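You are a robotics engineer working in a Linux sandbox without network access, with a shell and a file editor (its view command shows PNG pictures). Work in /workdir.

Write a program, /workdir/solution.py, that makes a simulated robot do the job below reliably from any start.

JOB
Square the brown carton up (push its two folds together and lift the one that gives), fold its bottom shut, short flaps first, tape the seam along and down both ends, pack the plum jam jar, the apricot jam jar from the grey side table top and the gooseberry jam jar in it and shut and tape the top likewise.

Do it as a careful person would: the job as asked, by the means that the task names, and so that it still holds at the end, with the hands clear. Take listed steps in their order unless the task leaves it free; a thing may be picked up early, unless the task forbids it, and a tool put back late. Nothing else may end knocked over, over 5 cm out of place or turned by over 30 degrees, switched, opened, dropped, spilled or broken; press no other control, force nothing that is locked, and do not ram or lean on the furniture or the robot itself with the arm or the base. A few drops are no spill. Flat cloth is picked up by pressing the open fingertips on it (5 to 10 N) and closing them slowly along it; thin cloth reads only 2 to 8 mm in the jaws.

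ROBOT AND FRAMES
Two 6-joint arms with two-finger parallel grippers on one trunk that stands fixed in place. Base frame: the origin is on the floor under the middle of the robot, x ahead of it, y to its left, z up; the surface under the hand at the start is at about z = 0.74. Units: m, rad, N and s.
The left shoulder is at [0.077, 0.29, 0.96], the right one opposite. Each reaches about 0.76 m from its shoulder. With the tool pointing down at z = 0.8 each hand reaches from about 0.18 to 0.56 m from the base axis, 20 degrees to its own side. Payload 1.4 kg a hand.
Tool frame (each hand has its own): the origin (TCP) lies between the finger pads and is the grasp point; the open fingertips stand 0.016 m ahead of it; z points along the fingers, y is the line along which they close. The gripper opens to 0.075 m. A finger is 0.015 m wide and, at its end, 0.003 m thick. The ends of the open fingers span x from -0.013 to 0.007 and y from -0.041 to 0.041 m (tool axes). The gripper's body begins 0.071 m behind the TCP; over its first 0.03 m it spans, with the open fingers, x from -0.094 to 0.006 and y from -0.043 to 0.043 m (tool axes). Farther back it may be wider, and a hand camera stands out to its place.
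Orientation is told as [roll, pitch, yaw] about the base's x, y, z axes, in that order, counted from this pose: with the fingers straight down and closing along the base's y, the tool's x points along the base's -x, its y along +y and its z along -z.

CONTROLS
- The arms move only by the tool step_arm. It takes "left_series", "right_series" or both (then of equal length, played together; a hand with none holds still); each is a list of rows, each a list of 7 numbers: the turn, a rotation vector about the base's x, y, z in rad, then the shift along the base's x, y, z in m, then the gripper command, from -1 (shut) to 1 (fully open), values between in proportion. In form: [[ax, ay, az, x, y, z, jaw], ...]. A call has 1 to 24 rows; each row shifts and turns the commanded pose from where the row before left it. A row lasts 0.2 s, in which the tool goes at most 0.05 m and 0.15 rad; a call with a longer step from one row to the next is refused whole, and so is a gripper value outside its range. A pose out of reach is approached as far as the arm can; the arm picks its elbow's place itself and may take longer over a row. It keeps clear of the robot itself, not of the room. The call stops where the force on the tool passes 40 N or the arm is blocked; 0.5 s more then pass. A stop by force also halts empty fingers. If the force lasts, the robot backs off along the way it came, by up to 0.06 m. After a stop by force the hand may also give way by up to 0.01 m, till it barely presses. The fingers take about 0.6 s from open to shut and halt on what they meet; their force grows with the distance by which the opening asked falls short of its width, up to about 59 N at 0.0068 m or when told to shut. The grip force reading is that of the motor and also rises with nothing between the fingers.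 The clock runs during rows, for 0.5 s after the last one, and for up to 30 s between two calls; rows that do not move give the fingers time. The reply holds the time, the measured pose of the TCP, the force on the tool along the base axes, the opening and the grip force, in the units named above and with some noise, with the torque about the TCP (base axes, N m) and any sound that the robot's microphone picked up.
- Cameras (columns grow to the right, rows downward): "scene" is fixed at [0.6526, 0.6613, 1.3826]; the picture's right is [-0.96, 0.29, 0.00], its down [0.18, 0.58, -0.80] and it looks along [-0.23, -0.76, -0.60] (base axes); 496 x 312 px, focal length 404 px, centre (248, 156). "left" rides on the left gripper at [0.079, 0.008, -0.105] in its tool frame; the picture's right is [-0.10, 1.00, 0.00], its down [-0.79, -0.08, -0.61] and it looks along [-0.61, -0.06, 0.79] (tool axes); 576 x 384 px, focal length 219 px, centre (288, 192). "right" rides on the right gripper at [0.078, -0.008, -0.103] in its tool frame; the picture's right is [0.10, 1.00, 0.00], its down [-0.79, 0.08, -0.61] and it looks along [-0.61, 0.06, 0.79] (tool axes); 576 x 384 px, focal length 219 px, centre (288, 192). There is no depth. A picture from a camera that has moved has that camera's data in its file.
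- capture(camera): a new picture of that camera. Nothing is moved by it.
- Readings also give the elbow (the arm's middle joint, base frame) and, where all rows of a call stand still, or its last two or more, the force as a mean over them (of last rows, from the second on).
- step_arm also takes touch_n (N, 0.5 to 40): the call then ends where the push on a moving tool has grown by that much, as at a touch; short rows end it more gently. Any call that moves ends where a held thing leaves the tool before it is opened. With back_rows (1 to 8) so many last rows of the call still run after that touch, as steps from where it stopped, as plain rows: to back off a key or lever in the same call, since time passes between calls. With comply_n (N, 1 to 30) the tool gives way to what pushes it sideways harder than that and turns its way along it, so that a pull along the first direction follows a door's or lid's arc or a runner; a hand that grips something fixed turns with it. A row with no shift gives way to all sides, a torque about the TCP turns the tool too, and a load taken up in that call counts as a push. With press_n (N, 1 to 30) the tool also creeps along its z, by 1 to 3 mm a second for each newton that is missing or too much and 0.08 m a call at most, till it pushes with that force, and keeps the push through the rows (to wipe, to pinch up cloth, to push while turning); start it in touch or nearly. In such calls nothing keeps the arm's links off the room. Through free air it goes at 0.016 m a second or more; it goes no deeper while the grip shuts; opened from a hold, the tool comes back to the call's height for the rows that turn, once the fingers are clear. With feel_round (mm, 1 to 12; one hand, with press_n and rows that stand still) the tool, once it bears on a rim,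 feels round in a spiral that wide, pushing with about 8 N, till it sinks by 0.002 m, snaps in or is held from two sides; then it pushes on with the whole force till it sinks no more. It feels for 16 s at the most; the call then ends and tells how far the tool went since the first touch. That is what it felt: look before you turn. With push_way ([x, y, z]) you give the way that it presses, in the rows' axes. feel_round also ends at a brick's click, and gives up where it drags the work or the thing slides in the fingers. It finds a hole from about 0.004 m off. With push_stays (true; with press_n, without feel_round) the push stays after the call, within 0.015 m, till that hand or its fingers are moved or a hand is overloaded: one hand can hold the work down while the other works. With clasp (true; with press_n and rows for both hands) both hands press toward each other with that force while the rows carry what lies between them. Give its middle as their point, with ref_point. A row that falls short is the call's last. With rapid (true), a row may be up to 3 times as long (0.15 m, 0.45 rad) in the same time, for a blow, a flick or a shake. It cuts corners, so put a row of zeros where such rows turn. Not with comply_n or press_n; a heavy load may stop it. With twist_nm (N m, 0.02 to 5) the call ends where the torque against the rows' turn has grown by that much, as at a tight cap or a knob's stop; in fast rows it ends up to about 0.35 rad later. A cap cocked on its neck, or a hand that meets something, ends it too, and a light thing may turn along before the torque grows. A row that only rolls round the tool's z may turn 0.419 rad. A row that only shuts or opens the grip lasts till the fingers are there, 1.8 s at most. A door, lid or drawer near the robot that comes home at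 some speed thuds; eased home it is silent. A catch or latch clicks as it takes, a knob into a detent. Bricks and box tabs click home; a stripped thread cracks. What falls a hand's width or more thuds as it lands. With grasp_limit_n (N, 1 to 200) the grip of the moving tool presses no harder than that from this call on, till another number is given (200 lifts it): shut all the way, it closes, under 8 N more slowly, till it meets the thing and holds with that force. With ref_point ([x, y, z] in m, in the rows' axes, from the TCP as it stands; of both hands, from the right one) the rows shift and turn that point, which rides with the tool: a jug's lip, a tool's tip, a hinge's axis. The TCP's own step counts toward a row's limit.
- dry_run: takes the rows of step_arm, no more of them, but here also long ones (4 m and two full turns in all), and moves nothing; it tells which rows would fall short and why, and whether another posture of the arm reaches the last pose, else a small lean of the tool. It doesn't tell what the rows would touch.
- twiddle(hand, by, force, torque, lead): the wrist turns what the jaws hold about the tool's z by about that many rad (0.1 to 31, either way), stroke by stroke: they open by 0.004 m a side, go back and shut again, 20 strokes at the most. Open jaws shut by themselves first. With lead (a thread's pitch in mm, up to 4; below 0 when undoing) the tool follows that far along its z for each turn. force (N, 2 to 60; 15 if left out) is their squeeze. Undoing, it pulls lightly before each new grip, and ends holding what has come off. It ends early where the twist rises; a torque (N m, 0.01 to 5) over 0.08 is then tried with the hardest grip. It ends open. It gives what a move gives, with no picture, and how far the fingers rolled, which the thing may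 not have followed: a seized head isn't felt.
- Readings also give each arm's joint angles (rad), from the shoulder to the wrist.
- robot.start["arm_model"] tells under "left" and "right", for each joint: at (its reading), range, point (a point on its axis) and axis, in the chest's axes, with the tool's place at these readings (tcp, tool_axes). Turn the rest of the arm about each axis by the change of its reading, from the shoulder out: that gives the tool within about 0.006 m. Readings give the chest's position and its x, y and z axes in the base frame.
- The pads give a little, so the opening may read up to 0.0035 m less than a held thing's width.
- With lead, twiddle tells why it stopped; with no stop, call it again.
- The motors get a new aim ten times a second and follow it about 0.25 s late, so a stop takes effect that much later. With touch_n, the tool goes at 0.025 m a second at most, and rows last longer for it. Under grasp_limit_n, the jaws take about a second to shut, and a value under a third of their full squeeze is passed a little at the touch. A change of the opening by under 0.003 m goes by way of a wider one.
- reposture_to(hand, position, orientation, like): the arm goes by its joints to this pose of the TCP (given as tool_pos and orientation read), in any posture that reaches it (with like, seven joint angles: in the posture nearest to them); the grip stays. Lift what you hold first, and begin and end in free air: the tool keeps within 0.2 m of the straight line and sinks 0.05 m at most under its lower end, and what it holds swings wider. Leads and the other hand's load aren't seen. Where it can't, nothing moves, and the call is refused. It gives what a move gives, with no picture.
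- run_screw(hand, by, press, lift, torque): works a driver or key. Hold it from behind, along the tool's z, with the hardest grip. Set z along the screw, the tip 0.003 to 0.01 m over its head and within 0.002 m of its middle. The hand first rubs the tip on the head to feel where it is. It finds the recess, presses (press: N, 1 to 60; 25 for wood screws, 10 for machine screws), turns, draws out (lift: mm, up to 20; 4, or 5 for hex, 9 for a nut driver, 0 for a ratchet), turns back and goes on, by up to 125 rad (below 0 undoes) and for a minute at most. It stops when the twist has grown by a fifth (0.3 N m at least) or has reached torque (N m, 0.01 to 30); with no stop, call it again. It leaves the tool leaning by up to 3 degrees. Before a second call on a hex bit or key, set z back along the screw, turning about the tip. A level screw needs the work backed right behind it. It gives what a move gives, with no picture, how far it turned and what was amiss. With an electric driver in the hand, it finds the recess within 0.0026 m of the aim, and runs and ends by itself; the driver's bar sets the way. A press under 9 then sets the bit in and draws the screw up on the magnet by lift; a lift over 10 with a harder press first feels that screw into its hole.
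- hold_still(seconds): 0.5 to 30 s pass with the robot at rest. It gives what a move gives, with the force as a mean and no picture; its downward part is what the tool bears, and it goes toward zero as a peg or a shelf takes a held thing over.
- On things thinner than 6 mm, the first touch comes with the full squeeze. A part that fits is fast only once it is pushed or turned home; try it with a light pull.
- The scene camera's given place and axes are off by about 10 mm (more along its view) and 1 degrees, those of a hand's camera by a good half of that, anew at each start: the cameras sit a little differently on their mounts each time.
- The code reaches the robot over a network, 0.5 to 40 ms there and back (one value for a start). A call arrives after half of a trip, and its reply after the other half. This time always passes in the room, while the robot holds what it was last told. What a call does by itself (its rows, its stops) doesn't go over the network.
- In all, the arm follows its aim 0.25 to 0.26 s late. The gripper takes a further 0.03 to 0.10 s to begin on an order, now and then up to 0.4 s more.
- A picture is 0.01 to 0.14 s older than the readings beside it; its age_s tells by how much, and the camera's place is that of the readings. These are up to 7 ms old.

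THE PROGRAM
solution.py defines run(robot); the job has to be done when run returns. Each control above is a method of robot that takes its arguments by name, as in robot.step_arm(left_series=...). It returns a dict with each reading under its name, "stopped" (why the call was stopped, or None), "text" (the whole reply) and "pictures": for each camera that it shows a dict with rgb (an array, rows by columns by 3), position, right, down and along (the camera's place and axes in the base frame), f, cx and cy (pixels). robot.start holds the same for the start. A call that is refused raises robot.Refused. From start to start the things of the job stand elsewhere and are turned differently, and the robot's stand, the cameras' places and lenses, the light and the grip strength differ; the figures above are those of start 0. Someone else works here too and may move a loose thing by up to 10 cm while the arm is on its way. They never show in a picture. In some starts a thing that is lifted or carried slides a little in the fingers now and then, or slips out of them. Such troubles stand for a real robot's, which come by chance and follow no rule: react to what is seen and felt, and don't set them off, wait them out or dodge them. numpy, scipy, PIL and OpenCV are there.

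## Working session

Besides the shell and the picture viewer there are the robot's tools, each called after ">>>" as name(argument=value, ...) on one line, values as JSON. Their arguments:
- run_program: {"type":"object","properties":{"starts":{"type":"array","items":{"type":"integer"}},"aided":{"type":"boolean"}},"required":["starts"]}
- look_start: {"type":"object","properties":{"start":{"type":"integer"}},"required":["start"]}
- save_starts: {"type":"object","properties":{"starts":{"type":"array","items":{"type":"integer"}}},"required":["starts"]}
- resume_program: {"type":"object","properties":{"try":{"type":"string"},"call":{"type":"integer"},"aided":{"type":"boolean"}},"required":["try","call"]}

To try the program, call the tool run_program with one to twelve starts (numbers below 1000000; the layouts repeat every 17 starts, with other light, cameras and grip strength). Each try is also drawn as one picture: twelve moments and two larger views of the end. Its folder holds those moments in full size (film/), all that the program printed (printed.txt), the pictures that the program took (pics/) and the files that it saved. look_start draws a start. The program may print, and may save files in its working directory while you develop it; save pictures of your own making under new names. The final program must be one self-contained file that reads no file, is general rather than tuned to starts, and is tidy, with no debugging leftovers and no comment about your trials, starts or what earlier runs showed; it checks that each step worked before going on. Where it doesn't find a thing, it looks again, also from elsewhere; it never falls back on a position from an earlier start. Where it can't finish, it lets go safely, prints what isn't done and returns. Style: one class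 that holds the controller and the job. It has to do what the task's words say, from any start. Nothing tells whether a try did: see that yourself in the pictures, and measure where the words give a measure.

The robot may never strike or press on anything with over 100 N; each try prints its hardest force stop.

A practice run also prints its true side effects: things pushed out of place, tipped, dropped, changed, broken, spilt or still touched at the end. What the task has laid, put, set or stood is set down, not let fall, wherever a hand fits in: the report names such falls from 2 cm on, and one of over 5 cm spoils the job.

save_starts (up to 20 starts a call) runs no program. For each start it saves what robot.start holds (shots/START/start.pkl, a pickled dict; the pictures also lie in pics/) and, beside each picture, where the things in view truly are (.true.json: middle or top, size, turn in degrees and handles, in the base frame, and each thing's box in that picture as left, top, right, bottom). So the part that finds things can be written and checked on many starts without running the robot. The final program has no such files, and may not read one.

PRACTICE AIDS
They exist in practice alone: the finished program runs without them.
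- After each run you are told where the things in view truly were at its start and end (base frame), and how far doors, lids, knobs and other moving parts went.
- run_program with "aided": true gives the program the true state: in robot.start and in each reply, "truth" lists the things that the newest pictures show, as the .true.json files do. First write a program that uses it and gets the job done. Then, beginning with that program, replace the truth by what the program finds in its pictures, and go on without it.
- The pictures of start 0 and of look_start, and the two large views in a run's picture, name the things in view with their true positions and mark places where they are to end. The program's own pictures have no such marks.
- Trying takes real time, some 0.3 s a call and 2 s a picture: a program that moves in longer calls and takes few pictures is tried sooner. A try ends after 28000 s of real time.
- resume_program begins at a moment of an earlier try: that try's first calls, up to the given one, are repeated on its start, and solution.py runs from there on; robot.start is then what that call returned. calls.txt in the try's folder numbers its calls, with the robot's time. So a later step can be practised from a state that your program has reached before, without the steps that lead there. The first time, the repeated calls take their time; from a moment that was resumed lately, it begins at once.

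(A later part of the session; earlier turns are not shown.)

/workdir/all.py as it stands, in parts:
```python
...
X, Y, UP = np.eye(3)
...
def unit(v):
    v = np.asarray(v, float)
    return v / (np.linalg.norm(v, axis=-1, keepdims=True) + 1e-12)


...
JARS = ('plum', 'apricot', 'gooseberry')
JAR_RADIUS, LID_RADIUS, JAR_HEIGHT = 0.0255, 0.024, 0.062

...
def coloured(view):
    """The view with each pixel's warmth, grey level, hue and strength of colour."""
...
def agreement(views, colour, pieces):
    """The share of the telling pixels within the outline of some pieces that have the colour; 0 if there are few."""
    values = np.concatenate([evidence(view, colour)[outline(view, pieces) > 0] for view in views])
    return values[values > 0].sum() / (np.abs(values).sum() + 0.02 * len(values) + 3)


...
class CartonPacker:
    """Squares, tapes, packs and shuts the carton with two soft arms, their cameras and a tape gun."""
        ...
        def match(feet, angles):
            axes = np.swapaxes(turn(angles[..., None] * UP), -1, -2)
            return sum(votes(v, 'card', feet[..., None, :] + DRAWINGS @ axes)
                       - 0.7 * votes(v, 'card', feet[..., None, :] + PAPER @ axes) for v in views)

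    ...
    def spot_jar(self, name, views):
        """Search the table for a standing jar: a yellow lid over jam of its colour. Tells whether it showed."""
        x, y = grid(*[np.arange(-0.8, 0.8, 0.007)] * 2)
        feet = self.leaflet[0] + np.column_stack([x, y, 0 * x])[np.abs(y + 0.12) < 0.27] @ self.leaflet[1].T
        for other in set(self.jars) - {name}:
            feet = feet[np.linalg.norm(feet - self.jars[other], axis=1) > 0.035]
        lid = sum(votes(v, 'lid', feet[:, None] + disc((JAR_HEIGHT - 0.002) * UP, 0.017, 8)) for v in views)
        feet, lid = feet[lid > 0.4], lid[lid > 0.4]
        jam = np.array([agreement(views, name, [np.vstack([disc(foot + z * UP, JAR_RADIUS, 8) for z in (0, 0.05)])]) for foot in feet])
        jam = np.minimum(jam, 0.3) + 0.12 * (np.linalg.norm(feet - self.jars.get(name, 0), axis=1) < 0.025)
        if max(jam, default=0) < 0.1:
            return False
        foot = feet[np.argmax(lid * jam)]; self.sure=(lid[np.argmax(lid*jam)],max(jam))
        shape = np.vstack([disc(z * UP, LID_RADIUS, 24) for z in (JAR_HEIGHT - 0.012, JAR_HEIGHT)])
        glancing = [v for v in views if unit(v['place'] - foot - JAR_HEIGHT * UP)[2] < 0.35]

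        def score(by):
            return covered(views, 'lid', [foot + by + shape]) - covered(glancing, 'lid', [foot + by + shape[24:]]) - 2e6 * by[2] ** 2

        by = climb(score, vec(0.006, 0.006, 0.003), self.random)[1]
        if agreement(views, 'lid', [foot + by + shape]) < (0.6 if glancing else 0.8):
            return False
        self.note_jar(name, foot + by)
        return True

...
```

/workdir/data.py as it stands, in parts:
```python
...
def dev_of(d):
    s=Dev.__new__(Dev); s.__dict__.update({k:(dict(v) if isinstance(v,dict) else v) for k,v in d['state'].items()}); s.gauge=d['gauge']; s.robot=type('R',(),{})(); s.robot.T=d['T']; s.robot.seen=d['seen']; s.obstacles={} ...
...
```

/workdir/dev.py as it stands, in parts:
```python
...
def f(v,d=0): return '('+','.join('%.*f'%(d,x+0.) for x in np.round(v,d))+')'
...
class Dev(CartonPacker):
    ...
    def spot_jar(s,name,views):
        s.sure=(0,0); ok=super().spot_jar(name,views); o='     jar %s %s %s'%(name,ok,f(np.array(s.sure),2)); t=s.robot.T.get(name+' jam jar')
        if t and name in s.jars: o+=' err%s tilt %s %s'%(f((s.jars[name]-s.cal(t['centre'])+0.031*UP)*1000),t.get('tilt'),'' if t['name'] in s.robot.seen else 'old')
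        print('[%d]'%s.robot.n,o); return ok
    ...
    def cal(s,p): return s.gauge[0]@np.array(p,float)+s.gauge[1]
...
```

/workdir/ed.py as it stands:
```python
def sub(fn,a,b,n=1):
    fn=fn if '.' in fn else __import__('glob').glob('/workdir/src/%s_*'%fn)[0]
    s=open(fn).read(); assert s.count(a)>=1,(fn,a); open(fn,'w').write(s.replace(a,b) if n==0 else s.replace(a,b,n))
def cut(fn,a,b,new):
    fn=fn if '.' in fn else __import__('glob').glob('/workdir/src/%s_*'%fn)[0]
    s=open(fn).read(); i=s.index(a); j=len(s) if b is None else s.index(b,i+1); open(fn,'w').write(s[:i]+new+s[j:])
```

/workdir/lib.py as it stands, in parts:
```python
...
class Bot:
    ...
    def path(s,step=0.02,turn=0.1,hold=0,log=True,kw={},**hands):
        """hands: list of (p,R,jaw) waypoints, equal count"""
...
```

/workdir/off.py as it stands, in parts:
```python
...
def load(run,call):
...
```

View /workdir/v/m.png

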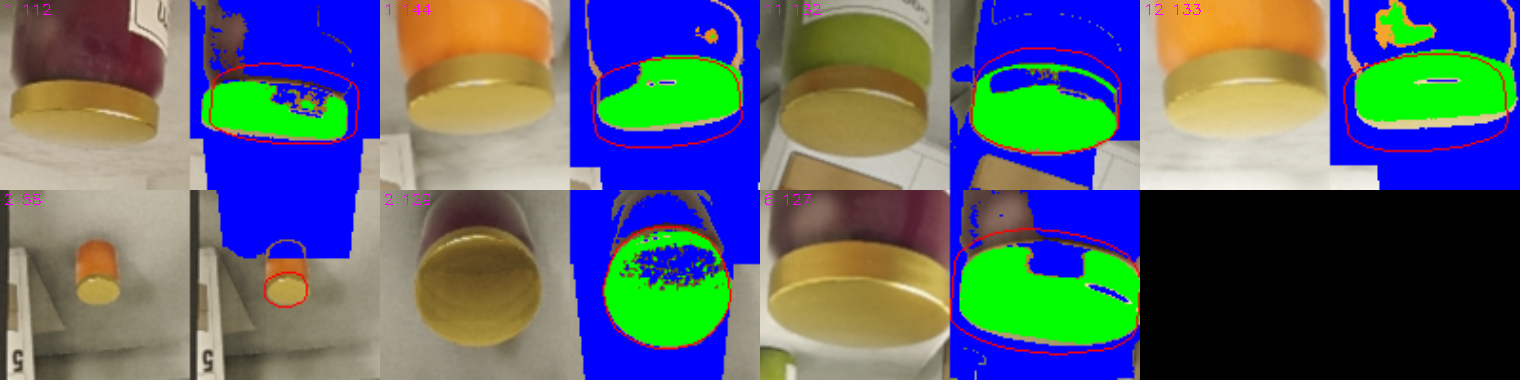

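```bash
cd /workdir; cat > t35.py <<'E'
from t34 import *
import dev
from multiprocessing import Pool
cv2.setNumThreads(1)
def allcases():
    out=[]
    for run in sorted(glob.glob('runs/074_start*')):
        run=run[5:]; seen=0
        for l in open('runs/%s/log.txt'%run):
            m=re.match(r'\[(\d+)\]\s+jar (\w+) (\w+)',l)
            if m and os.path.exists('runs/%s/view_%04d.pkl'%(run,int(m[1]))):
                d=pickle.load(open('runs/%s/view_%04d.pkl'%(run,int(m[1])),'rb')); d['call']=int(m[1]); d['run']=run[9:]
                if d['view']['name']!='scene' and ('refind_jar' in d['stack']) and m[2]+' jam jar' in d['seen'] and m[2] in d['state']['jars'] and not (run.endswith('t1') and d['call']>200): out.append((d,m[2]))
    return out
def w(a):
    d,name=a; s=dev_of(d); s.sure=(0,0); v=coloured(d['view']); ok=CartonPacker.spot_jar(s,name,[v]); c=s.cal(d['T'][name+' jam jar']['centre'])
    return d['run'],d['call'],name,ok,(s.jars[name]-c+0.031*UP)*1000,unit(v['place']-c-0.031*UP)[2],np.linalg.norm(v['place']-c),getattr(s,'agree',0),d['stack'][-1]
if __name__=='__main__':
  C=allcases()
  for a in sys.argv[1:]:
    exec(a,dev.__dict__)
    with Pool(2) as Q: R=Q.map(w,C)
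    e=np.array([np.hypot(*r[4][:2]) for r in R if r[3]]); P(a,len(R),'found',len(e),'err',np.percentile(e,[50,80,90,100]),'min agree',np.sort([r[7] for r in R])[:6])
  for r in R:
    if not r[3] or np.hypot(*r[4][:2])>7: P(*r[:4],f(r[4]),'%.2f %.2f %.2f'%r[5:8],r[8])
E
python3 - <<'E'
from ed import *
sub('ca',"        if agreement(views, 'lid', [foot + by + shape]) < (0.6 if glancing else 0.8):","        self.agree=agreement(views, 'lid', [foot + by + shape])\n        if agreement(views, 'lid', [foot + by + shape]) < 0.6:")
sub('ca',"(JAR_HEIGHT - 0.012, JAR_HEIGHT)","(JAR_HEIGHT - LID_HEIGHT, JAR_HEIGHT)")
sub('b',"JAR_RADIUS, LID_RADIUS, JAR_HEIGHT = 0.0255, 0.024, 0.062","JAR_RADIUS, JAR_HEIGHT, LID_RADIUS, LID_HEIGHT = 0.0255, 0.062, 0.024, 0.012")
E
time python3 t35.py "1" "COLOURS['apricot']=(33,66,0.6)" "COLOURS['lid']=(69,87,0.33)" "LID_HEIGHT=0.01" "LID_RADIUS=0.0232" "COLOURS['lid']=(69,87,0.26)"
```

```text
1 72 found 66 err [ 4.0704  7.6477  9.335  20.0947] min agree [0.55   0.5733 0.5785 0.58   0.5904 0.5921]
COLOURS['apricot']=(33,66,0.6) 72 found 70 err [ 3.9371  6.3355  9.9608 13.6679] min agree [0.5538 0.5815 0.6355 0.6426 0.645  0.6519]
COLOURS['lid']=(69,87,0.33) 72 found 71 err [ 3.9518  6.8998  8.3668 14.5881] min agree [0.5932 0.6273 0.6334 0.6697 0.6789 0.6815]
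LID_HEIGHT=0.01 72 found 71 err [ 3.8393  7.0712  8.8793 12.0861] min agree [0.5481 0.6202 0.6457 0.6524 0.6631 0.6663]
LID_RADIUS=0.0232 72 found 71 err [ 4.1642  7.1399  8.7311 18.3938] min agree [0.5757 0.6024 0.6631 0.6887 0.6896 0.6951]
COLOURS['lid']=(69,87,0.26) 72 found 72 err [ 3.9566  7.271   8.3875 14.4467] min agree [0.6006 0.6217 0.6489 0.7024 0.7171 0.7264]
0 111 apricot True (-8,1,0) 0.65 0.19 0.96 refind_jar
0 122 apricot True (-8,4,1) 0.64 0.17 0.95 refind_jar
1 144 apricot True (-4,6,4) 0.29 0.15 0.62 refind_jar
1 150 apricot True (3,7,0) 0.47 0.34 0.86 look_at
1 176 apricot True (4,6,0) 0.60 0.35 0.93 look_at
12 133 apricot True (-12,8,-4) 0.29 0.14 0.83 refind_jar
2 136 plum True (-3,6,0) 0.44 0.32 0.96 look_at
3 92 apricot True (-7,2,3) 0.23 0.15 0.73 refind_jar
3 108 apricot True (-8,0,3) 0.23 0.14 0.75 refind_jar
3 112 plum True (-9,-2,3) 0.18 0.13 0.70 refind_jar
3 127 plum True (-10,-1,2) 0.13 0.13 0.65 refind_jar
4 96 apricot True (-7,4,-1) 0.46 0.17 0.90 refind_jar
4 107 apricot True (-9,5,-1) 0.45 0.16 0.90 refind_jar
6 94 apricot True (-7,7,4) 0.26 0.15 0.76 refind_jar
6 108 apricot True (-3,8,2) 0.24 0.16 0.74 refind_jar
6 123 gooseberry True (-4,7,0) 0.42 0.16 0.94 refind_jar
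6 133 plum True (-7,3,1) 0.63 0.32 0.96 look_at
real	0m33.973s
user	0m56.603s
sys	0m5.653s
```

```bash
cd /workdir; sed -n '/CK calib/,$p' runs/074_start16/log.txt | cut -c1-200 | head -12; grep "^drag gun" /tmp/mock16.txt runs/074_start*/log.txt | cut -c1-100; sed -n '/CK placed/,/!208/p' runs/074_start2/log.txt | cut -c1-190 | head -50
```

```text
CK calibrated call 68 t 141 cpu 27
station 16.0 (0.464,-0.184,0.740) inside 0.011 room 0.040
[71]      gun True (0.98,0.95) err(5,-4,0) -0.2 tilt 0
Trying again: the gun is out of reach.
!71 the gun is out of reach @drag<ready_gun
      | F (0,-1,0) -141.0 0 
[79]      gun True (0.98,0.95) err(7,-4,0) 1.2 tilt 0
[82]      gun True (0.98,0.96) err(6,-4,0) 0.8 tilt 0
Trying again: the gun is out of reach.
!82 the gun is out of reach @drag<ready_gun
      | F (0,-1,0) -141.0 0 
[90]      gun True (0.98,0.94) err(10,-4,0) 0.7 tilt 0
/tmp/mock16.txt:drag gun right (-0.120,0.090,0.000) 0.75 score 0.88
runs/074_start0/log.txt:drag gun right (0.000,-0.030,0.000) 0.90 score 1.60
runs/074_start1/log.txt:drag gun right (0.000,0.000,0.000) 0.90 score 1.60
runs/074_start10/log.txt:drag gun right (-0.030,0.000,0.000) 0.75 score 1.60
runs/074_start11/log.txt:drag gun right (0.000,0.000,0.000) 1.05 score 1.60
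runs/074_start12/log.txt:drag gun right (0.000,-0.060,0.000) 0.30 score 1.55
runs/074_start12/log.txt:drag gun right (0.030,0.000,0.000) 0.30 score 1.60
runs/074_start13/log.txt:drag gun right (-0.030,-0.030,0.000) 0.45 score 1.60
runs/074_start2/log.txt:drag gun right (0.090,-0.030,0.000) 1.20 score 1.60
runs/074_start3/log.txt:drag gun right (-0.030,0.000,0.000) 0.75 score 1.60
runs/074_start4/log.txt:drag gun right (0.000,-0.030,0.000) 0.90 score 1.60
runs/074_start4/log.txt:drag gun right (0.030,0.030,0.000) -0.15 score 1.60
runs/074_start4/log.txt:drag gun right (-0.030,-0.030,0.000) -0.00 score 1.60
runs/074_start4/log.txt:drag gun right (0.000,0.030,0.000) -0.00 score 1.60
runs/074_start5/log.txt:drag gun right (0.060,-0.090,0.000) 0.60 score 1.60
runs/074_start6/log.txt:drag gun right (0.000,0.000,0.000) 0.45 score 1.60
CK placed call 154 t 273 cpu 31
pin 0.2999999999999999 0.55
hook -2.220446049250313e-16 0.39999999999999997 -0.01
     confirm the carton right 56473 0.00
feel right -0.8
     confirm the carton left 51578 0.00
feel left 0.2
[174] |l tip(-19.2,-129.4,8.3) e(0.7,0.1,0.1) r0 F(-0.2,-0.2,0.5) w0.0
[177] |l tip(-19.8,-116.0,8.2) e(0.1,-0.5,0.1) r0 F(0.2,0.6,-1.1) w0.0
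[178] |l tip(-18.4,-114.3,6.6) e(1.5,-0.3,2.5) r1 F(0.1,1.3,-2.0) w0.0
[179] |l tip(-18.9,-115.3,5.1) e(1.0,-1.3,1.0) r1 F(0.3,2.1,-9.0) w0.0
sunk 0.0030013924811989855
[182] |r tip(-237.8,-10.3,2.2) e(-2.7,-0.2,-1.7) r1 F(5.2,-0.2,0.7) w60.6
[182] |l tip(-19.2,-115.7,4.1) e(0.7,-1.7,0.0) r1 F(-1.2,2.2,-15.7) w0.0
slid -2.7
[183] |r tip(-238.2,-9.8,2.7) e(-0.4,0.2,-1.2) r1 F(5.0,-0.1,0.6) w60.5
[183] |l tip(-19.3,-115.8,4.1) e(0.6,-1.8,0.0) r1 F(-1.1,2.3,-15.8) w0.0
slid -3.1
[184] |r tip(-237.7,-9.6,10.7) e(0.3,0.5,-1.0) r0 F(5.0,0.0,0.1) w60.5
[184] |l tip(-19.3,-115.7,4.2) e(0.6,-1.7,0.0) r1 F(-1.1,2.3,-16.0) w0.0
slid -2.9
[185] |r tip(-235.5,-7.1,17.5) e(1.4,2.9,-2.0) r0 F(4.1,-0.4,1.6) w60.5
[185] |l tip(-19.2,-115.5,4.3) e(0.7,-1.5,0.1) r1 F(-1.2,2.2,-15.8) w0.0
slid -1.4
[186] |r tip(-233.3,-3.8,25.2) e(0.8,6.3,-3.7) r1 F(3.7,-1.1,3.3) w60.5
[186] |l tip(-18.9,-115.3,4.4) e(1.0,-1.3,0.2) r1 F(-1.2,2.1,-15.7) w0.0
slid -0.6
[187] |r tip(-231.6,-3.0,36.2) e(-0.4,7.0,-1.8) r2 F(4.6,-1.1,1.7) w60.5
[187] |l tip(-19.0,-116.0,3.0) e(0.9,-2.0,-1.1) r1 F(-1.3,2.0,-15.2) w0.0
slid -1.0
[188] |r tip(-205.8,-1.4,57.4) e(21.4,8.6,7.7) r5 F(0.5,-0.4,1.3) w60.1
[188] |l tip(-19.7,-117.2,1.6) e(0.2,-3.2,-2.5) r1 F(-1.2,1.8,-14.5) w0.0
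slid 20.4
[189] |r tip(-170.8,-2.8,77.3) e(23.2,7.3,9.3) r6 F(-0.2,-0.1,-0.1) w60.1
[189] |l tip(-19.3,-117.0,1.7) e(0.6,-3.0,-2.4) r1 F(-1.1,1.7,-14.2) w0.0
[190] |r tip(-152.2,-5.1,99.7) e(18.4,4.9,8.4) r4 F(0.5,0.1,-1.0) w60.1
[190] |l tip(-19.3,-117.1,1.7) e(0.6,-3.1,-2.4) r1 F(-0.8,1.6,-14.2) w0.0
[191] |r tip(-128.3,-7.4,113.2) e(14.9,2.7,5.7) r3 F(-0.4,0.0,0.5) w60.1
[191] |l tip(-18.8,-116.7,1.6) e(1.1,-2.7,-2.6) r1 F(-0.7,1.3,-13.7) w0.0
[192] |r tip(-103.4,-8.4,124.9) e(11.4,1.6,4.8) r3 F(0.2,0.1,-0.4) w60.1
[192] |l tip(-18.7,-116.6,1.8) e(1.2,-2.6,-2.4) r1 F(-0.6,1.2,-13.6) w0.0
[193] |r tip(-79.8,-11.3,123.0) e(4.3,-1.2,-2.2) r1 F(-0.1,0.0,0.3) w60.1
[193] |l tip(-18.7,-116.8,1.6) e(1.2,-2.8,-2.6) r1 F(-0.4,1.4,-13.9) w0.0
[194] |r tip(-45.9,-10.8,119.1) e(4.5,-0.8,-2.6) r0 F(0.2,-0.1,-0.1) w60.1
[194] |l tip(-18.6,-116.8,1.6) e(1.3,-2.8,-2.6) r1 F(-0.4,1.3,-13.7) w0.0
[195] |r tip(-16.4,-11.8,107.6) e(5.1,-1.8,-2.9) r0 F(0.0,0.0,0.1) w60.1
[195] |l tip(-18.6,-116.8,1.6) e(1.3,-2.8,-2.6) r1 F(-0.4,1.3,-13.7) w0.0
[196] |r tip(8.0,-11.3,90.3) e(4.2,-1.3,-2.0) r0 F(0.3,0.0,-0.4) w60.1
[196] |l tip(-18.6,-116.8,1.6) e(1.3,-2.8,-2.6) r1 F(-0.4,1.3,-13.7) w0.0
     fit 0.811
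```

```bash
cd /workdir; ls; wc -l src/*.py dev.py solution.py; cat solution.py; cat ed.py
```

```text
__pycache__
all.py
an1.py
an2.py
an3.py
an4.py
an5.py
an6.py
an7.py
an8.py
bak
body.py
data.py
dev.py
e1.py
ed.py
lay.py
lib.py
log.txt
lv.py
model.py
mont.py
off.py
ov.py
pics
rd.py
runs
shots
solution.py
src
start0
t1.py
t10.py
t11.py
t12.py
t13.py
t14.py
t15.py
t16.py
t17.py
t18.py
t19.py
t2.py
t20.py
t21.py
t22.py
t23.py
t24.py
t25.py
t26.py
t27.py
t28.py
t29.py
t3.py
t30.py
t31.py
t32.py
t33.py
t34.py
t35.py
t4.py
t5.py
t6.py
t7.py
t8.py
t9.py
tips.py
v
viz.py
vw.py
   224 src/a_geometry.py
   242 src/b_things.py
   466 src/c_motion.py
   243 src/ca_sight.py
   212 src/d_carton.py
   181 src/e_flaps.py
   151 src/f_tape.py
   126 src/g_jars.py
   103 src/h_layout.py
    91 src/k_job.py
   159 dev.py
    13 solution.py
  2211 total
import os; os.environ['OMP_NUM_THREADS']=os.environ['OPENBLAS_NUM_THREADS']='1'
import sys; sys.path.insert(0,'/workdir')
from dev import *
cv2.setNumThreads(1)
def run(robot):
    QUIET[0]=True
    s=Dev(robot)
    try:
        s.work(-1); say('DONE')
    except Exception as e:
        say('FAIL',repr(e),' '.join('%s:%d'%(x.name,x.lineno) for x in traceback.extract_tb(sys.exc_info()[2])[1:]),'call',s.robot.n)
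        for c in ('scene','left','right'): s.look(c)
    say(' '.join(getattr(s,'cks',[])),'cpu %.0f'%time.process_time())
def sub(fn,a,b,n=1):
    fn=fn if '.' in fn else __import__('glob').glob('/workdir/src/%s_*'%fn)[0]
    s=open(fn).read(); assert s.count(a)>=1,(fn,a); open(fn,'w').write(s.replace(a,b) if n==0 else s.replace(a,b,n))
def cut(fn,a,b,new):
    fn=fn if '.' in fn else __import__('glob').glob('/workdir/src/%s_*'%fn)[0]
    s=open(fn).read(); i=s.index(a); j=len(s) if b is None else s.index(b,i+1); open(fn,'w').write(s[:i]+new+s[j:])
```

```bash
cd /workdir; cat src/a_geometry.py src/b_things.py
```

```text
import re
from itertools import product

import cv2
import numpy as np
from scipy.ndimage import map_coordinates
from scipy.optimize import least_squares
from scipy.spatial import ConvexHull
from scipy.spatial.transform import Rotation

TABLE = 0.74
X, Y, UP = np.eye(3)
HANDS = ('left', 'right')
SIDE = {'left': -1.0, 'right': 1.0}
OTHER = {'left': 'right', 'right': 'left'}


def vec(*values):
    return np.array(values, float)


def unit(v):
    v = np.asarray(v, float)
    return v / (np.linalg.norm(v, axis=-1, keepdims=True) + 1e-12)


def turn(vector):
    return Rotation.from_rotvec(np.reshape(vector, (-1, 3))).as_matrix().reshape(np.shape(vector) + (3,))


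def rotvec(R):
    return Rotation.from_matrix(R).as_rotvec()


def heading(angle):
    return vec(np.cos(angle), np.sin(angle), 0)


def bearing(v):
    return np.arctan2(v[..., 1], v[..., 0])


def spin(R, v):
    """Apply one or many rotations to one or many vectors."""
    return np.einsum('...ij,...j->...i', R, v)


def frame(z, x=None, y=None):
    """Axes with the given z and with x or y as near as can be to the given one."""
    z = unit(z)
    if x is None:
        x = np.cross(y, z)
    x = unit(x - z * np.sum(x * z, -1, keepdims=True))
    return np.stack(np.broadcast_arrays(x, np.cross(z, x), z), -1)


def leaning(azimuth, tilt, roll):
    """Tool axes for fingers that lean by tilt from straight down toward azimuth."""
    azimuth, tilt, roll = (a[..., None] for a in np.broadcast_arrays(azimuth, tilt, roll))
    e = np.cos(azimuth) * X + np.sin(azimuth) * Y
    z, x = e * np.sin(tilt) - UP * np.cos(tilt), -e * np.cos(tilt) - UP * np.sin(tilt)
    return frame(z, x=x * np.cos(roll) + np.cross(z, x) * np.sin(roll))


def grid(*axes):
    return [a.ravel() for a in np.meshgrid(*axes, indexing='ij')]


def disc(middle, radius, count=16):
    return middle + radius * np.array([heading(a) for a in np.arange(count) * 2 * np.pi / count])


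def climb(score, steps, random, finest=0.03):
    """The highest point near zero of a rough function, by ever shorter steps in ever new directions."""
    x, scale = np.zeros(len(steps)), 1.0
    best = score(x)
    while scale > finest:
        before = best
        for step in np.linalg.qr(random.normal(size=(len(steps),) * 2))[0] * steps * scale:
            for way in (step, -step):
                if (value := score(x + way)) > best:
                    x, best = x + way, value
                    break
        scale *= 0.9 if best > before else 0.6
    return best, x


# ---------------------------------------------------------------- the arms

UPPER, FORE, BEND, KNUCKLE = 0.264, 0.25224, 0.24017, 0.0739
WRIST_TO_TCP = vec(0.044, 0, 0.1663)
LIMITS = np.array([[-2.583, 3.019], [-1.536, 2.059], [0.035, 3.054],
                   [-1.536, 1.536], [0.035, 3.107], [-2.059, 2.059]])
STIFFNESS = vec(80, 80, 80, 10, 10, 10)
FRICTION = vec(0.003, 0.006, 0.004, 0.005, 0.004, 0.004)
TIP = vec(-0.003, 0, 0.016)
PADS_APART = 0.026


def jaw_for(width):
    return width / 0.0375 - 1


def shoulder(hand):
    return vec(0.06, -0.3 * SIDE[hand], 0.96)


def chain(hand, q):
    """TCP, tool axes, a point on each joint's axis and the axes, for any number of postures."""
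    side = SIDE[hand]
    a = [q[..., i, None] for i in range(6)]
    out = np.cos(side * a[0]) * X + np.sin(side * a[0]) * Y
    across = np.cos(side * a[0]) * Y - np.sin(side * a[0]) * X
    fore, pitch = a[1] + a[2] - BEND, a[1] + a[2] + a[3] - np.pi / 2
    ahead = np.cos(pitch) * out - np.sin(pitch) * UP
    under = -np.sin(pitch) * out - np.cos(pitch) * UP
    root = shoulder(hand) + 0.02 * out
    elbow = root + UPPER * (np.sin(a[1]) * out + np.cos(a[1]) * UP)
    knuckle = elbow + FORE * (np.sin(fore) * out + np.cos(fore) * UP)
    wrist = knuckle + KNUCKLE * ahead
    z = np.sin(a[4]) * ahead + side * np.cos(a[4]) * across
    beside = np.sin(a[4]) * across - side * np.cos(a[4]) * ahead
    c, s = np.cos(side * a[5]), np.sin(side * a[5])
    R = np.stack([c * under + s * beside, c * beside - s * under, z], -1)
    points = np.stack([root - 0.02 * out, root, elbow, knuckle, wrist, wrist], -2)
    axes = np.stack([side * UP + 0 * out, across, across, across, side * under, side * z], -2)
    return wrist + R @ WRIST_TO_TCP, R, points, axes


def solve_arm(hand, p, R):
    """Joint angles for any number of tool poses; an elbow bent too little marks one out of reach."""
    side = SIDE[hand]
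    w = p - R @ WRIST_TO_TCP - shoulder(hand)
    yaw = np.arctan2(w[..., 1], w[..., 0])
    c, s = np.cos(yaw)[..., None], np.sin(yaw)[..., None]
    out, across = c * X + s * Y, c * Y - s * X
    x, z = R[..., 0], R[..., 2]
    pitch = np.arctan2(-z[..., 2] + 0 * yaw, np.sum(z * out, -1))
    under = -np.sin(pitch)[..., None] * out - np.cos(pitch)[..., None] * UP
    roll = np.arctan2(np.sum(np.cross(under, x) * z, -1), np.sum(under * x, -1))
    r = np.hypot(w[..., 0], w[..., 1]) - 0.02 - KNUCKLE * np.cos(pitch)
    height = w[..., 2] + KNUCKLE * np.sin(pitch)
    bend = np.arccos(np.clip((r * r + height ** 2 - UPPER ** 2 - FORE ** 2) / (2 * UPPER * FORE), -1, 1))
    lean = np.arctan2(r, height) - np.arctan2(FORE * np.sin(bend), UPPER + FORE * np.cos(bend))
    swing = np.arccos(np.clip(side * np.sum(z * across, -1), -1, 1))
    return np.stack([side * yaw, lean, bend + BEND, pitch + np.pi / 2 - lean - bend - BEND, swing, side * roll], -1)


def joint_margin(q):
    """How far (rad) a posture is from the joints' ends and from a stretched elbow."""
    return np.minimum(np.minimum(q - LIMITS[:, 0], LIMITS[:, 1] - q).min(-1), q[..., 2] - BEND - 0.22)


def eased(hand, p, R, by=0.25):
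    """Upright tool axes tilted away from the shoulder, which the wrist needs when the hand is high."""
    return turn(by * R[..., 2, 2:] ** 4 * unit(np.cross(p - shoulder(hand), UP))) @ R


def joint_torque(hand, q, force, point):
    """Torques with which the joints exert a force at a point given in tool axes."""
    p, R, points, axes = chain(hand, q)
    lever = (p + spin(R, point))[..., None, :] - points
    return np.sum(np.cross(axes, lever) * np.asarray(force)[..., None, :], -1)


def weight_torque(hand, q):
    """Torques with which the joints bear the arm's own weight."""
    p, R, points, axes = chain(hand, q)
    middles = [(points[..., i, :] + points[..., i + 1, :]) / 2 for i in (1, 2, 3, 4)] + [p + R @ vec(-0.035, 0, -0.1)]
    torque = np.zeros(q.shape)
    for i, (mass, middle) in enumerate(zip((1.2, 0.9, 0.45, 0.4, 0.6), middles)):
        lever = middle[..., None, :] - points[..., :i + 2, :]
        torque[..., :i + 2] += 9.81 * mass * np.cross(axes[..., :i + 2, :], lever)[..., 2]
    return torque


# An arm's errors: joint zeros, camera shift and turn, give under weight, base shift and turn, focal length.
ERROR_MEAN = np.r_[np.zeros(12), 0.001, 0.0015, 0.009, 0.0, np.zeros(7)]
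ERROR_SPREAD = np.r_[[0.04] * 6, [0.007] * 3, [0.01] * 3, 0.001, 0.002, 0.006, 0.015, [0.005] * 3, [0.01] * 3, 0.01]


def true_pose(hand, q, errors):
    """Where the tool truly is when the joints read q."""
    p, R = chain(hand, q + errors[:6] - np.r_[0, errors[12:16], 0] * weight_torque(hand, q))[:2]
    base = turn(errors[19:22])
    return shoulder(hand) + errors[16:19] + (p - shoulder(hand)) @ base.T, base @ R


def readings_for(hand, p, R, errors):
    """What the joints read when the tool truly is at p, R."""
    base = turn(errors[19:22])
    q = solve_arm(hand, shoulder(hand) + (p - shoulder(hand) - errors[16:19]) @ base, base.T @ R) - errors[:6]
    return q + np.r_[0, errors[12:16], 0] * weight_torque(hand, q)


def hand_balls(hand, width):
    """Balls (x, y, z, radius in tool axes) that fill the hand, all but its fingertips."""
    balls = []
    for s in (-1, 1):
        for x, z, r in ((-0.001, -0.02, 0.005), (-0.018, -0.02, 0.005), (-0.002, -0.04, 0.007), (-0.004, -0.06, 0.01),
                        (-0.033, -0.048, 0.009), (-0.058, -0.064, 0.009), (-0.082, -0.07, 0.009)):
            balls.append((x, s * (width / 2 + r), z, r))
        for x in (-0.005, -0.044, -0.083):
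            balls.append((x, s * max(0.034, width / 2 + 0.012), -0.086, 0.013))
    balls += [(x, 0, -0.086, 0.014) for x in (-0.005, -0.083)]
    balls += [(-0.044, 0, z, 0.032) for z in (-0.105, -0.135, -0.166)]
    balls += [(0.079, -0.008 * SIDE[hand], -0.104, 0.02), (0.045, 0, -0.12, 0.01), (0.01, 0, -0.125, 0.01)]
    return np.array(balls)


def box_distance(P, low, high):
    d = np.maximum(low - P, P - high)
    return np.linalg.norm(np.maximum(d, 0), axis=-1) + np.minimum(d.max(-1), 0)


def post_distance(P, middle, radius, top):
    d = np.stack([np.linalg.norm(P[..., :2] - middle[:2], axis=-1) - radius, P[..., 2] - top], -1)
    return np.linalg.norm(np.maximum(d, 0), axis=-1) + np.minimum(d.max(-1), 0)


def trunk_distance(P):
    """Distance from the robot's beam, mast and shoulders, with some to spare."""
    parts = [box_distance(P, vec(-0.06, -0.415, 0.82), vec(0.165, 0.415, 0.86)), box_distance(P, vec(-0.2, -0.12, 0.8), vec(0.03, 0.12, 1.6))]
    return np.minimum.reduce(parts + [post_distance(P, shoulder(h), 0.06, 1.0) for h in HANDS]) - 0.015


# ---------------------------------------------------------------- the carton

LONG, SHORT, DEEP, CARD, FLAP = 0.2, 0.14, 0.096, 0.004, 0.07
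FLAT, SQUARE, SPRINGBACK = np.radians(2), np.radians(87.5), 0.57
KF,KO=float(__import__('os').environ.get('KF',250)),float(__import__('os').environ.get('KO',500))
WALLS = ('front', 'left', 'back', 'right')


def carton_panels(opening, flaps=None):
    """Panels by name as (origin, axes, low, high), in the frame of the front wall's outer face:
    x along the wall, y toward the top flaps, z into the carton. Flaps are named by wall and end."""
    rise = SHORT * vec(-np.cos(opening), 0, np.sin(opening))
    corners = [vec(-LONG / 2, 0, CARD), vec(LONG / 2, 0, CARD)]
    corners += [corners[1] + rise, corners[0] + rise]
    panels = {}
    for i, wall in enumerate(WALLS):
        a, b = corners[i], corners[(i + 1) % 4]
        along, half = unit(b - a), np.linalg.norm(b - a) / 2
        inward = vec(-along[2], 0, along[0])
        panels[wall] = ((a + b) / 2, np.column_stack([along, Y, inward]),
                        vec(-half, -DEEP / 2, -CARD), vec(half, DEEP / 2, 0))
        crease, inset = (DEEP / 2 - CARD, 0.004) if i % 2 else (DEEP / 2, 0.003)
        for end, s in (('bottom', -1), ('top', 1)):
            angle = np.asarray((flaps or {}).get((wall, end), 0.0))[..., None]
            out = s * Y * np.cos(angle) + inward * np.sin(angle)
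            face = inward * np.cos(angle) - s * Y * np.sin(angle)
            panels[wall, end] = ((a + b) / 2 + s * crease * Y - inward * CARD / 2, np.stack([along + 0 * out, out, face], -1),
                                 vec(inset - half, 0, -CARD / 2), vec(half - inset, FLAP, CARD / 2))
    return panels


def carton_pieces(opening, flaps):
    """The eight corners of each panel."""
    ends = np.array(list(product((0, 1), repeat=3)))
    return np.array([origin + np.where(ends, high, low) @ axes.T for origin, axes, low, high in carton_panels(opening, flaps).values()])


def flat_marks():
    """Points on the rim and the slots of the flat carton's upper layer, with the outward direction at each."""
    def top(u):
        return 2 * CARD + min(LONG / 2 - u, SHORT) * FLAT
    edges = [((-0.24, -0.044), (-0.24, 0.044), -X, False), ((0.1, -0.042), (0.1, 0.042), X, False)]
    for s in (-1, 1):
        edges += [((-0.235, s * 0.118), (-0.045, s * 0.118), s * Y, False),
                  ((-0.237, s * 0.052), (-0.237, s * 0.116), -X, False),
                  ((0.096, s * 0.052), (0.096, s * 0.11), X, False),
                  ((-0.043, s * 0.052), (-0.043, s * 0.116), X, True),
                  ((-0.036, s * 0.052), (-0.036, s * 0.11), -X, True)]
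    marks = [((u, v, top(u)), outward, slot) for a, b, outward, slot in edges
             for u, v in np.linspace(a, b, int(np.linalg.norm(np.subtract(a, b)) / 0.005))]
    return [np.array(column) for column in zip(*marks)]


# ---------------------------------------------------------------- the tape gun

# The gun's axes: x from the handle to the nose, y toward the roll, z up as it lies.
ROLL, ROLLER, ROLLER_RADIUS = vec(0.035, 0.007, 0), vec(0.142, -0.05, 0), 0.012
GUN_BALLS = np.array([(*(ROLL + 0.028 * heading(a)), 0.031) for a in np.arange(6) * np.pi / 3]
                     + [(*(ROLLER + z * UP), 0.014) for z in (-0.016, 0.016)] + [(0.11, -0.04, 0, 0.026)]
                     + [(x, -0.018, 0, 0.019) for x in (-0.138, -0.11, -0.08, -0.05)])
GUN_GRIP, GUN_IN_TOOL = vec(-0.042, -0.018, -0.006), np.diag([1.0, -1, -1])
GUN_LEVEL = TABLE + 0.029
RED_PARTS = (disc(ROLL + 0.025 * UP, 0.037), np.transpose(grid((-0.152, -0.028), (-0.029, -0.007), (-0.016, 0.016))))


def gun_distance(Q):
    return np.minimum.reduce([post_distance(Q, ROLL, 0.055, 0.029), box_distance(Q, vec(-0.153, -0.03, -0.03), vec(0, -0.006, 0.019)),
                              box_distance(Q, vec(0.08, -0.062, -0.03), vec(0.154, -0.02, 0.027))])


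# ---------------------------------------------------------------- the leaflet

# Its axes: x along its foot, y away from the robot, z up, from the middle of its foot.
COUNTER, LEAFLET_WIDTH, LEAFLET_RISE = 0.9, 0.42, vec(0, 0.161, 0.265)

DRAWINGS = np.array([(x, *(s * unit(LEAFLET_RISE))[1:]) for x0, s0, w, h in (
    (-0.157, 0.197, 0.032, 0.015), (-0.055, 0.198, 0.034, 0.008), (0.15, 0.246, 0.024, 0.008), (-0.052, 0.094, 0.022, 0.007),
    (0.049, 0.076, 0.035, 0.017), (0.151, 0.07, 0.038, 0.025)) for x, s in product(x0 + vec(-w, 0, w), s0 + vec(-h, h))])
PAPER = np.array([(x, *(s * unit(LEAFLET_RISE))[1:]) for x, s in product(np.linspace(-0.2, 0.2, 9), (0.016, 0.137, 0.284))])


def counter_distance(Q):
    """Distance from the counter, which stands against the table's near edge. Q counts from where its face meets that edge."""
    return box_distance(Q, vec(-2, -2, -1), vec(0.008, 0, COUNTER - TABLE + 0.006))


def leaflet_distance(Q):
    """Distance from the leaflet with its stand, and from the wall behind."""
    board = np.maximum.reduce([np.abs(Q[..., 0]) - LEAFLET_WIDTH / 2, Q[..., 2] - LEAFLET_RISE[2], Q @ unit(np.cross(X, LEAFLET_RISE))])
    return np.minimum(board, 0.2 - Q[..., 1])


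# ---------------------------------------------------------------- the jars

JARS = ('plum', 'apricot', 'gooseberry')
JAR_RADIUS, JAR_HEIGHT, LID_RADIUS, LID_HEIGHT = 0.0255, 0.062, 0.024, 0.012

# Ways to hold a jar: the lean of the fingers, the height of the grip and how far it is short of the middle.
HOLDS = ((0.0, 0.045, 0), (0.4, 0.043, 0), (0.7, 0.04, 0), (0.9, 0.04, 0), (1.05, 0.045, 0.002),
         (1.15, 0.055, 0.005), (1.15, 0.055, 0.012), (1.15, 0.055, 0.019))

# Places in the carton, in the order of packing: along the seam, across it, and the way the hand's camera points.
# They leave one end free, so that its flap can be folded deep.
SLOTS = ((0.068, 0.014, 0.0), (0.0, 0.014, 0.0), (0.041, -0.04, np.pi / 2))


# ---------------------------------------------------------------- pictures

# Colours against a picture's own grey: the range of hue (degrees) and the least strength.
COLOURS = {'card': (35, 72, 0.22), 'tape': (50, 76, 0.66), 'red': (-6, 22, 0.42), 'lid': (73, 87, 0.33),
           'plum': (-45, -8, 0.22), 'apricot': (33, 72, 0.6), 'gooseberry': (89, 110, 0.3)}


def coloured(view):
    """The view with each pixel's warmth, grey level, hue and strength of colour."""
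    rgb = cv2.GaussianBlur(view['rgb'].astype(np.float32), (0, 0), 0.5)
    tint = -np.diff(np.log(rgb + 4), axis=2)
    pale = (rgb.min(2) > 80) & (rgb.max(2) < 250) & (np.abs(tint) < (0.15, 0.3)).all(2)
    tint -= np.median(tint[pale], 0) if pale.any() else 0
    return {**view, 'warm': rgb[..., 0] - rgb[..., 2], 'grey': rgb.mean(2), 'strength': np.hypot(tint[..., 0], tint[..., 1]),
            'hue': np.degrees(bearing(tint)), 'evidence': {}}


def evidence(view, colour):
    """For each pixel: 1 where it has the colour, -1 where it is pale, 0 where something else may hide the colour."""
    if colour not in view['evidence']:
        low, high, least = COLOURS[colour]
        strong = np.clip((view['strength'] - least) / 0.08 + 0.5, 0, 1) * (view['hue'] > low) * (view['hue'] < high) * (view['grey'] > 28)
        pale = np.clip((0.22 - view['strength']) / 0.08 + 0.5, 0, 1) * np.clip((view['grey'] - 80) / 40, 0, 1)
        jam = sum(np.maximum(evidence(view, name), 0) for name in JARS) if colour == 'lid' else 0
        pixels = np.dstack(np.meshgrid(*(np.arange(n) + 0.5 for n in strong.shape[::-1])))
        view['evidence'][colour] = ((strong - pale - jam) * in_sight(view, pixels, 1)).astype(np.float32)
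    return view['evidence'][colour]


def votes(view, colour, P):
    """The mean evidence for a colour at sets of points."""
    image = evidence(view, colour)
    columns, rows = np.moveaxis(np.clip(project(view, P), 0, np.subtract(image.shape[::-1], 1)).astype(int), -1, 0)
    return image[rows, columns].mean(-1)


def outline(view, pieces):
    """A mask of where some convex pieces, each given by its corners, show in a view."""
    mask = np.zeros(view['rgb'].shape[:2], np.uint8)
    for corners in pieces:
        pixels = project(view, corners) - 0.5
        if np.abs(pixels).max() < 2000:
            cv2.fillConvexPoly(mask, cv2.convexHull(np.int32(pixels * 16)), 1, cv2.LINE_8, 4)
    return mask


def covered(views, colour, pieces):
    """The evidence for a colour within the outline of some pieces."""
    masks = [outline(view, pieces) for view in views]
    return sum(cv2.mean(evidence(view, colour), mask)[0] * cv2.countNonZero(mask) for view, mask in zip(views, masks))


def agreement(views, colour, pieces):
    """The share of the telling pixels within the outline of some pieces that have the colour; 0 if there are few."""
    values = np.concatenate([evidence(view, colour)[outline(view, pieces) > 0] for view in views])
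    return values[values > 0].sum() / (np.abs(values).sum() + 0.02 * len(values) + 3)


def project(view, P):
    d = (P - view['place']) @ view['axes']
    return d[..., :2] / np.maximum(d[..., 2:], 1e-3) * view['f'] + view['centre']


def rays(view, pixels):
    d = (np.asarray(pixels, float) - view['centre']) / view['f']
    return np.concatenate([d, np.ones(d.shape[:-1] + (1,))], -1) @ view['axes'].T


def onto_level(view, pixels, height):
    d = rays(view, pixels)
    return view['place'] + d * (height - view['place'][2]) / np.minimum(d[..., 2:], -1e-6)


def sample(image, pixels):
    return map_coordinates(image, [pixels[..., 1] - 0.5, pixels[..., 0] - 0.5], order=1, mode='nearest')


def in_sight(view, pixels, border=4):
    """Which pixels lie in the picture and are not covered by the camera's own hand."""
    u, v = pixels[..., 0], pixels[..., 1]
    columns, rows = 2 * view['centre']
    seen = (u > border) & (u < columns - border) & (v > border) & (v < rows - border)
    if view['name'] in HANDS:
        spread = np.abs(u - 288) - view['width'] * 750
        seen &= ~((v > 148) & (spread < np.minimum(12 + (v - 148) * 0.85, 115))
                  & ((spread > -14 - (v - 148) * 0.1) | (v > 240)))
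    return seen


def edge_normals(view, P, along, outward):
    """Pixels of points on edges, and the unit normals there that point the outward way."""
    pixels = project(view, P)
    normals = unit(project(view, P + 1e-3 * along) - pixels)[:, ::-1] * (-1, 1)
    return pixels, normals * np.sign(np.sum((project(view, P + 1e-3 * outward) - pixels) * normals, 1))[:, None]


def steepest_drop(image, pixels, normals, reach):
    """Where along each normal the image falls most within reach, and by how much."""
    steps = np.arange(-reach - 1.25, reach + 1.26, 0.25)
    profile = sample(image, pixels[:, None] + steps[:, None] * normals[:, None])
    drop = profile[:, :-8] - profile[:, 8:]
    i, k = np.arange(len(drop)), drop[:, 1:-1].argmax(1) + 1
    bend = np.maximum(2 * drop[i, k] - drop[i, k + 1] - drop[i, k - 1], 1e-6)
    shift = steps[k + 4] + np.clip(0.125 * (drop[i, k + 1] - drop[i, k - 1]) / bend, -0.2, 0.2)
    return pixels + shift[:, None] * normals, drop[i, k]


def softened(residuals, scale):
    """Residuals whose squares grow only slowly beyond scale, so that strays count little."""
    return np.sign(residuals) * np.sqrt(np.log1p((residuals / scale) ** 2))


def fingertip_pixels(views):
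    """The two open fingertips, from pictures in which only the background changes."""
    grey = np.percentile([v['rgb'][125:215, 190:386].astype(np.float32).mean(2) for v in views], 70, axis=0)
    grey = cv2.resize(grey, None, fx=8, fy=8, interpolation=cv2.INTER_CUBIC)
    tips = []
    for left in (0, 98):
        part = grey[:, left * 8:(left + 98) * 8]
        level = (np.percentile(part[-100:], 20) + np.median(part[:160])) / 2
        for _ in range(2):
            labels = cv2.connectedComponents((part < level).astype(np.uint8))[1]
            if not labels[-1].any():
                return None
            rows, columns = np.nonzero(labels == np.bincount(labels[-1][labels[-1] > 0]).argmax())
            row = rows.min()
            column = columns[rows < row + 16].mean()
            if row < 40 or not 30 < column < 750:
                return None
            c = int(column)
            level = (np.percentile(part[row + 30:row + 70, c - 20:c + 20], 10)
                     + np.median(part[row - 40:row - 16, c - 30:c + 30])) / 2
        tips.append((190 + left + (column + 0.5) / 8, 125 + row / 8))
    return np.array(tips)
```

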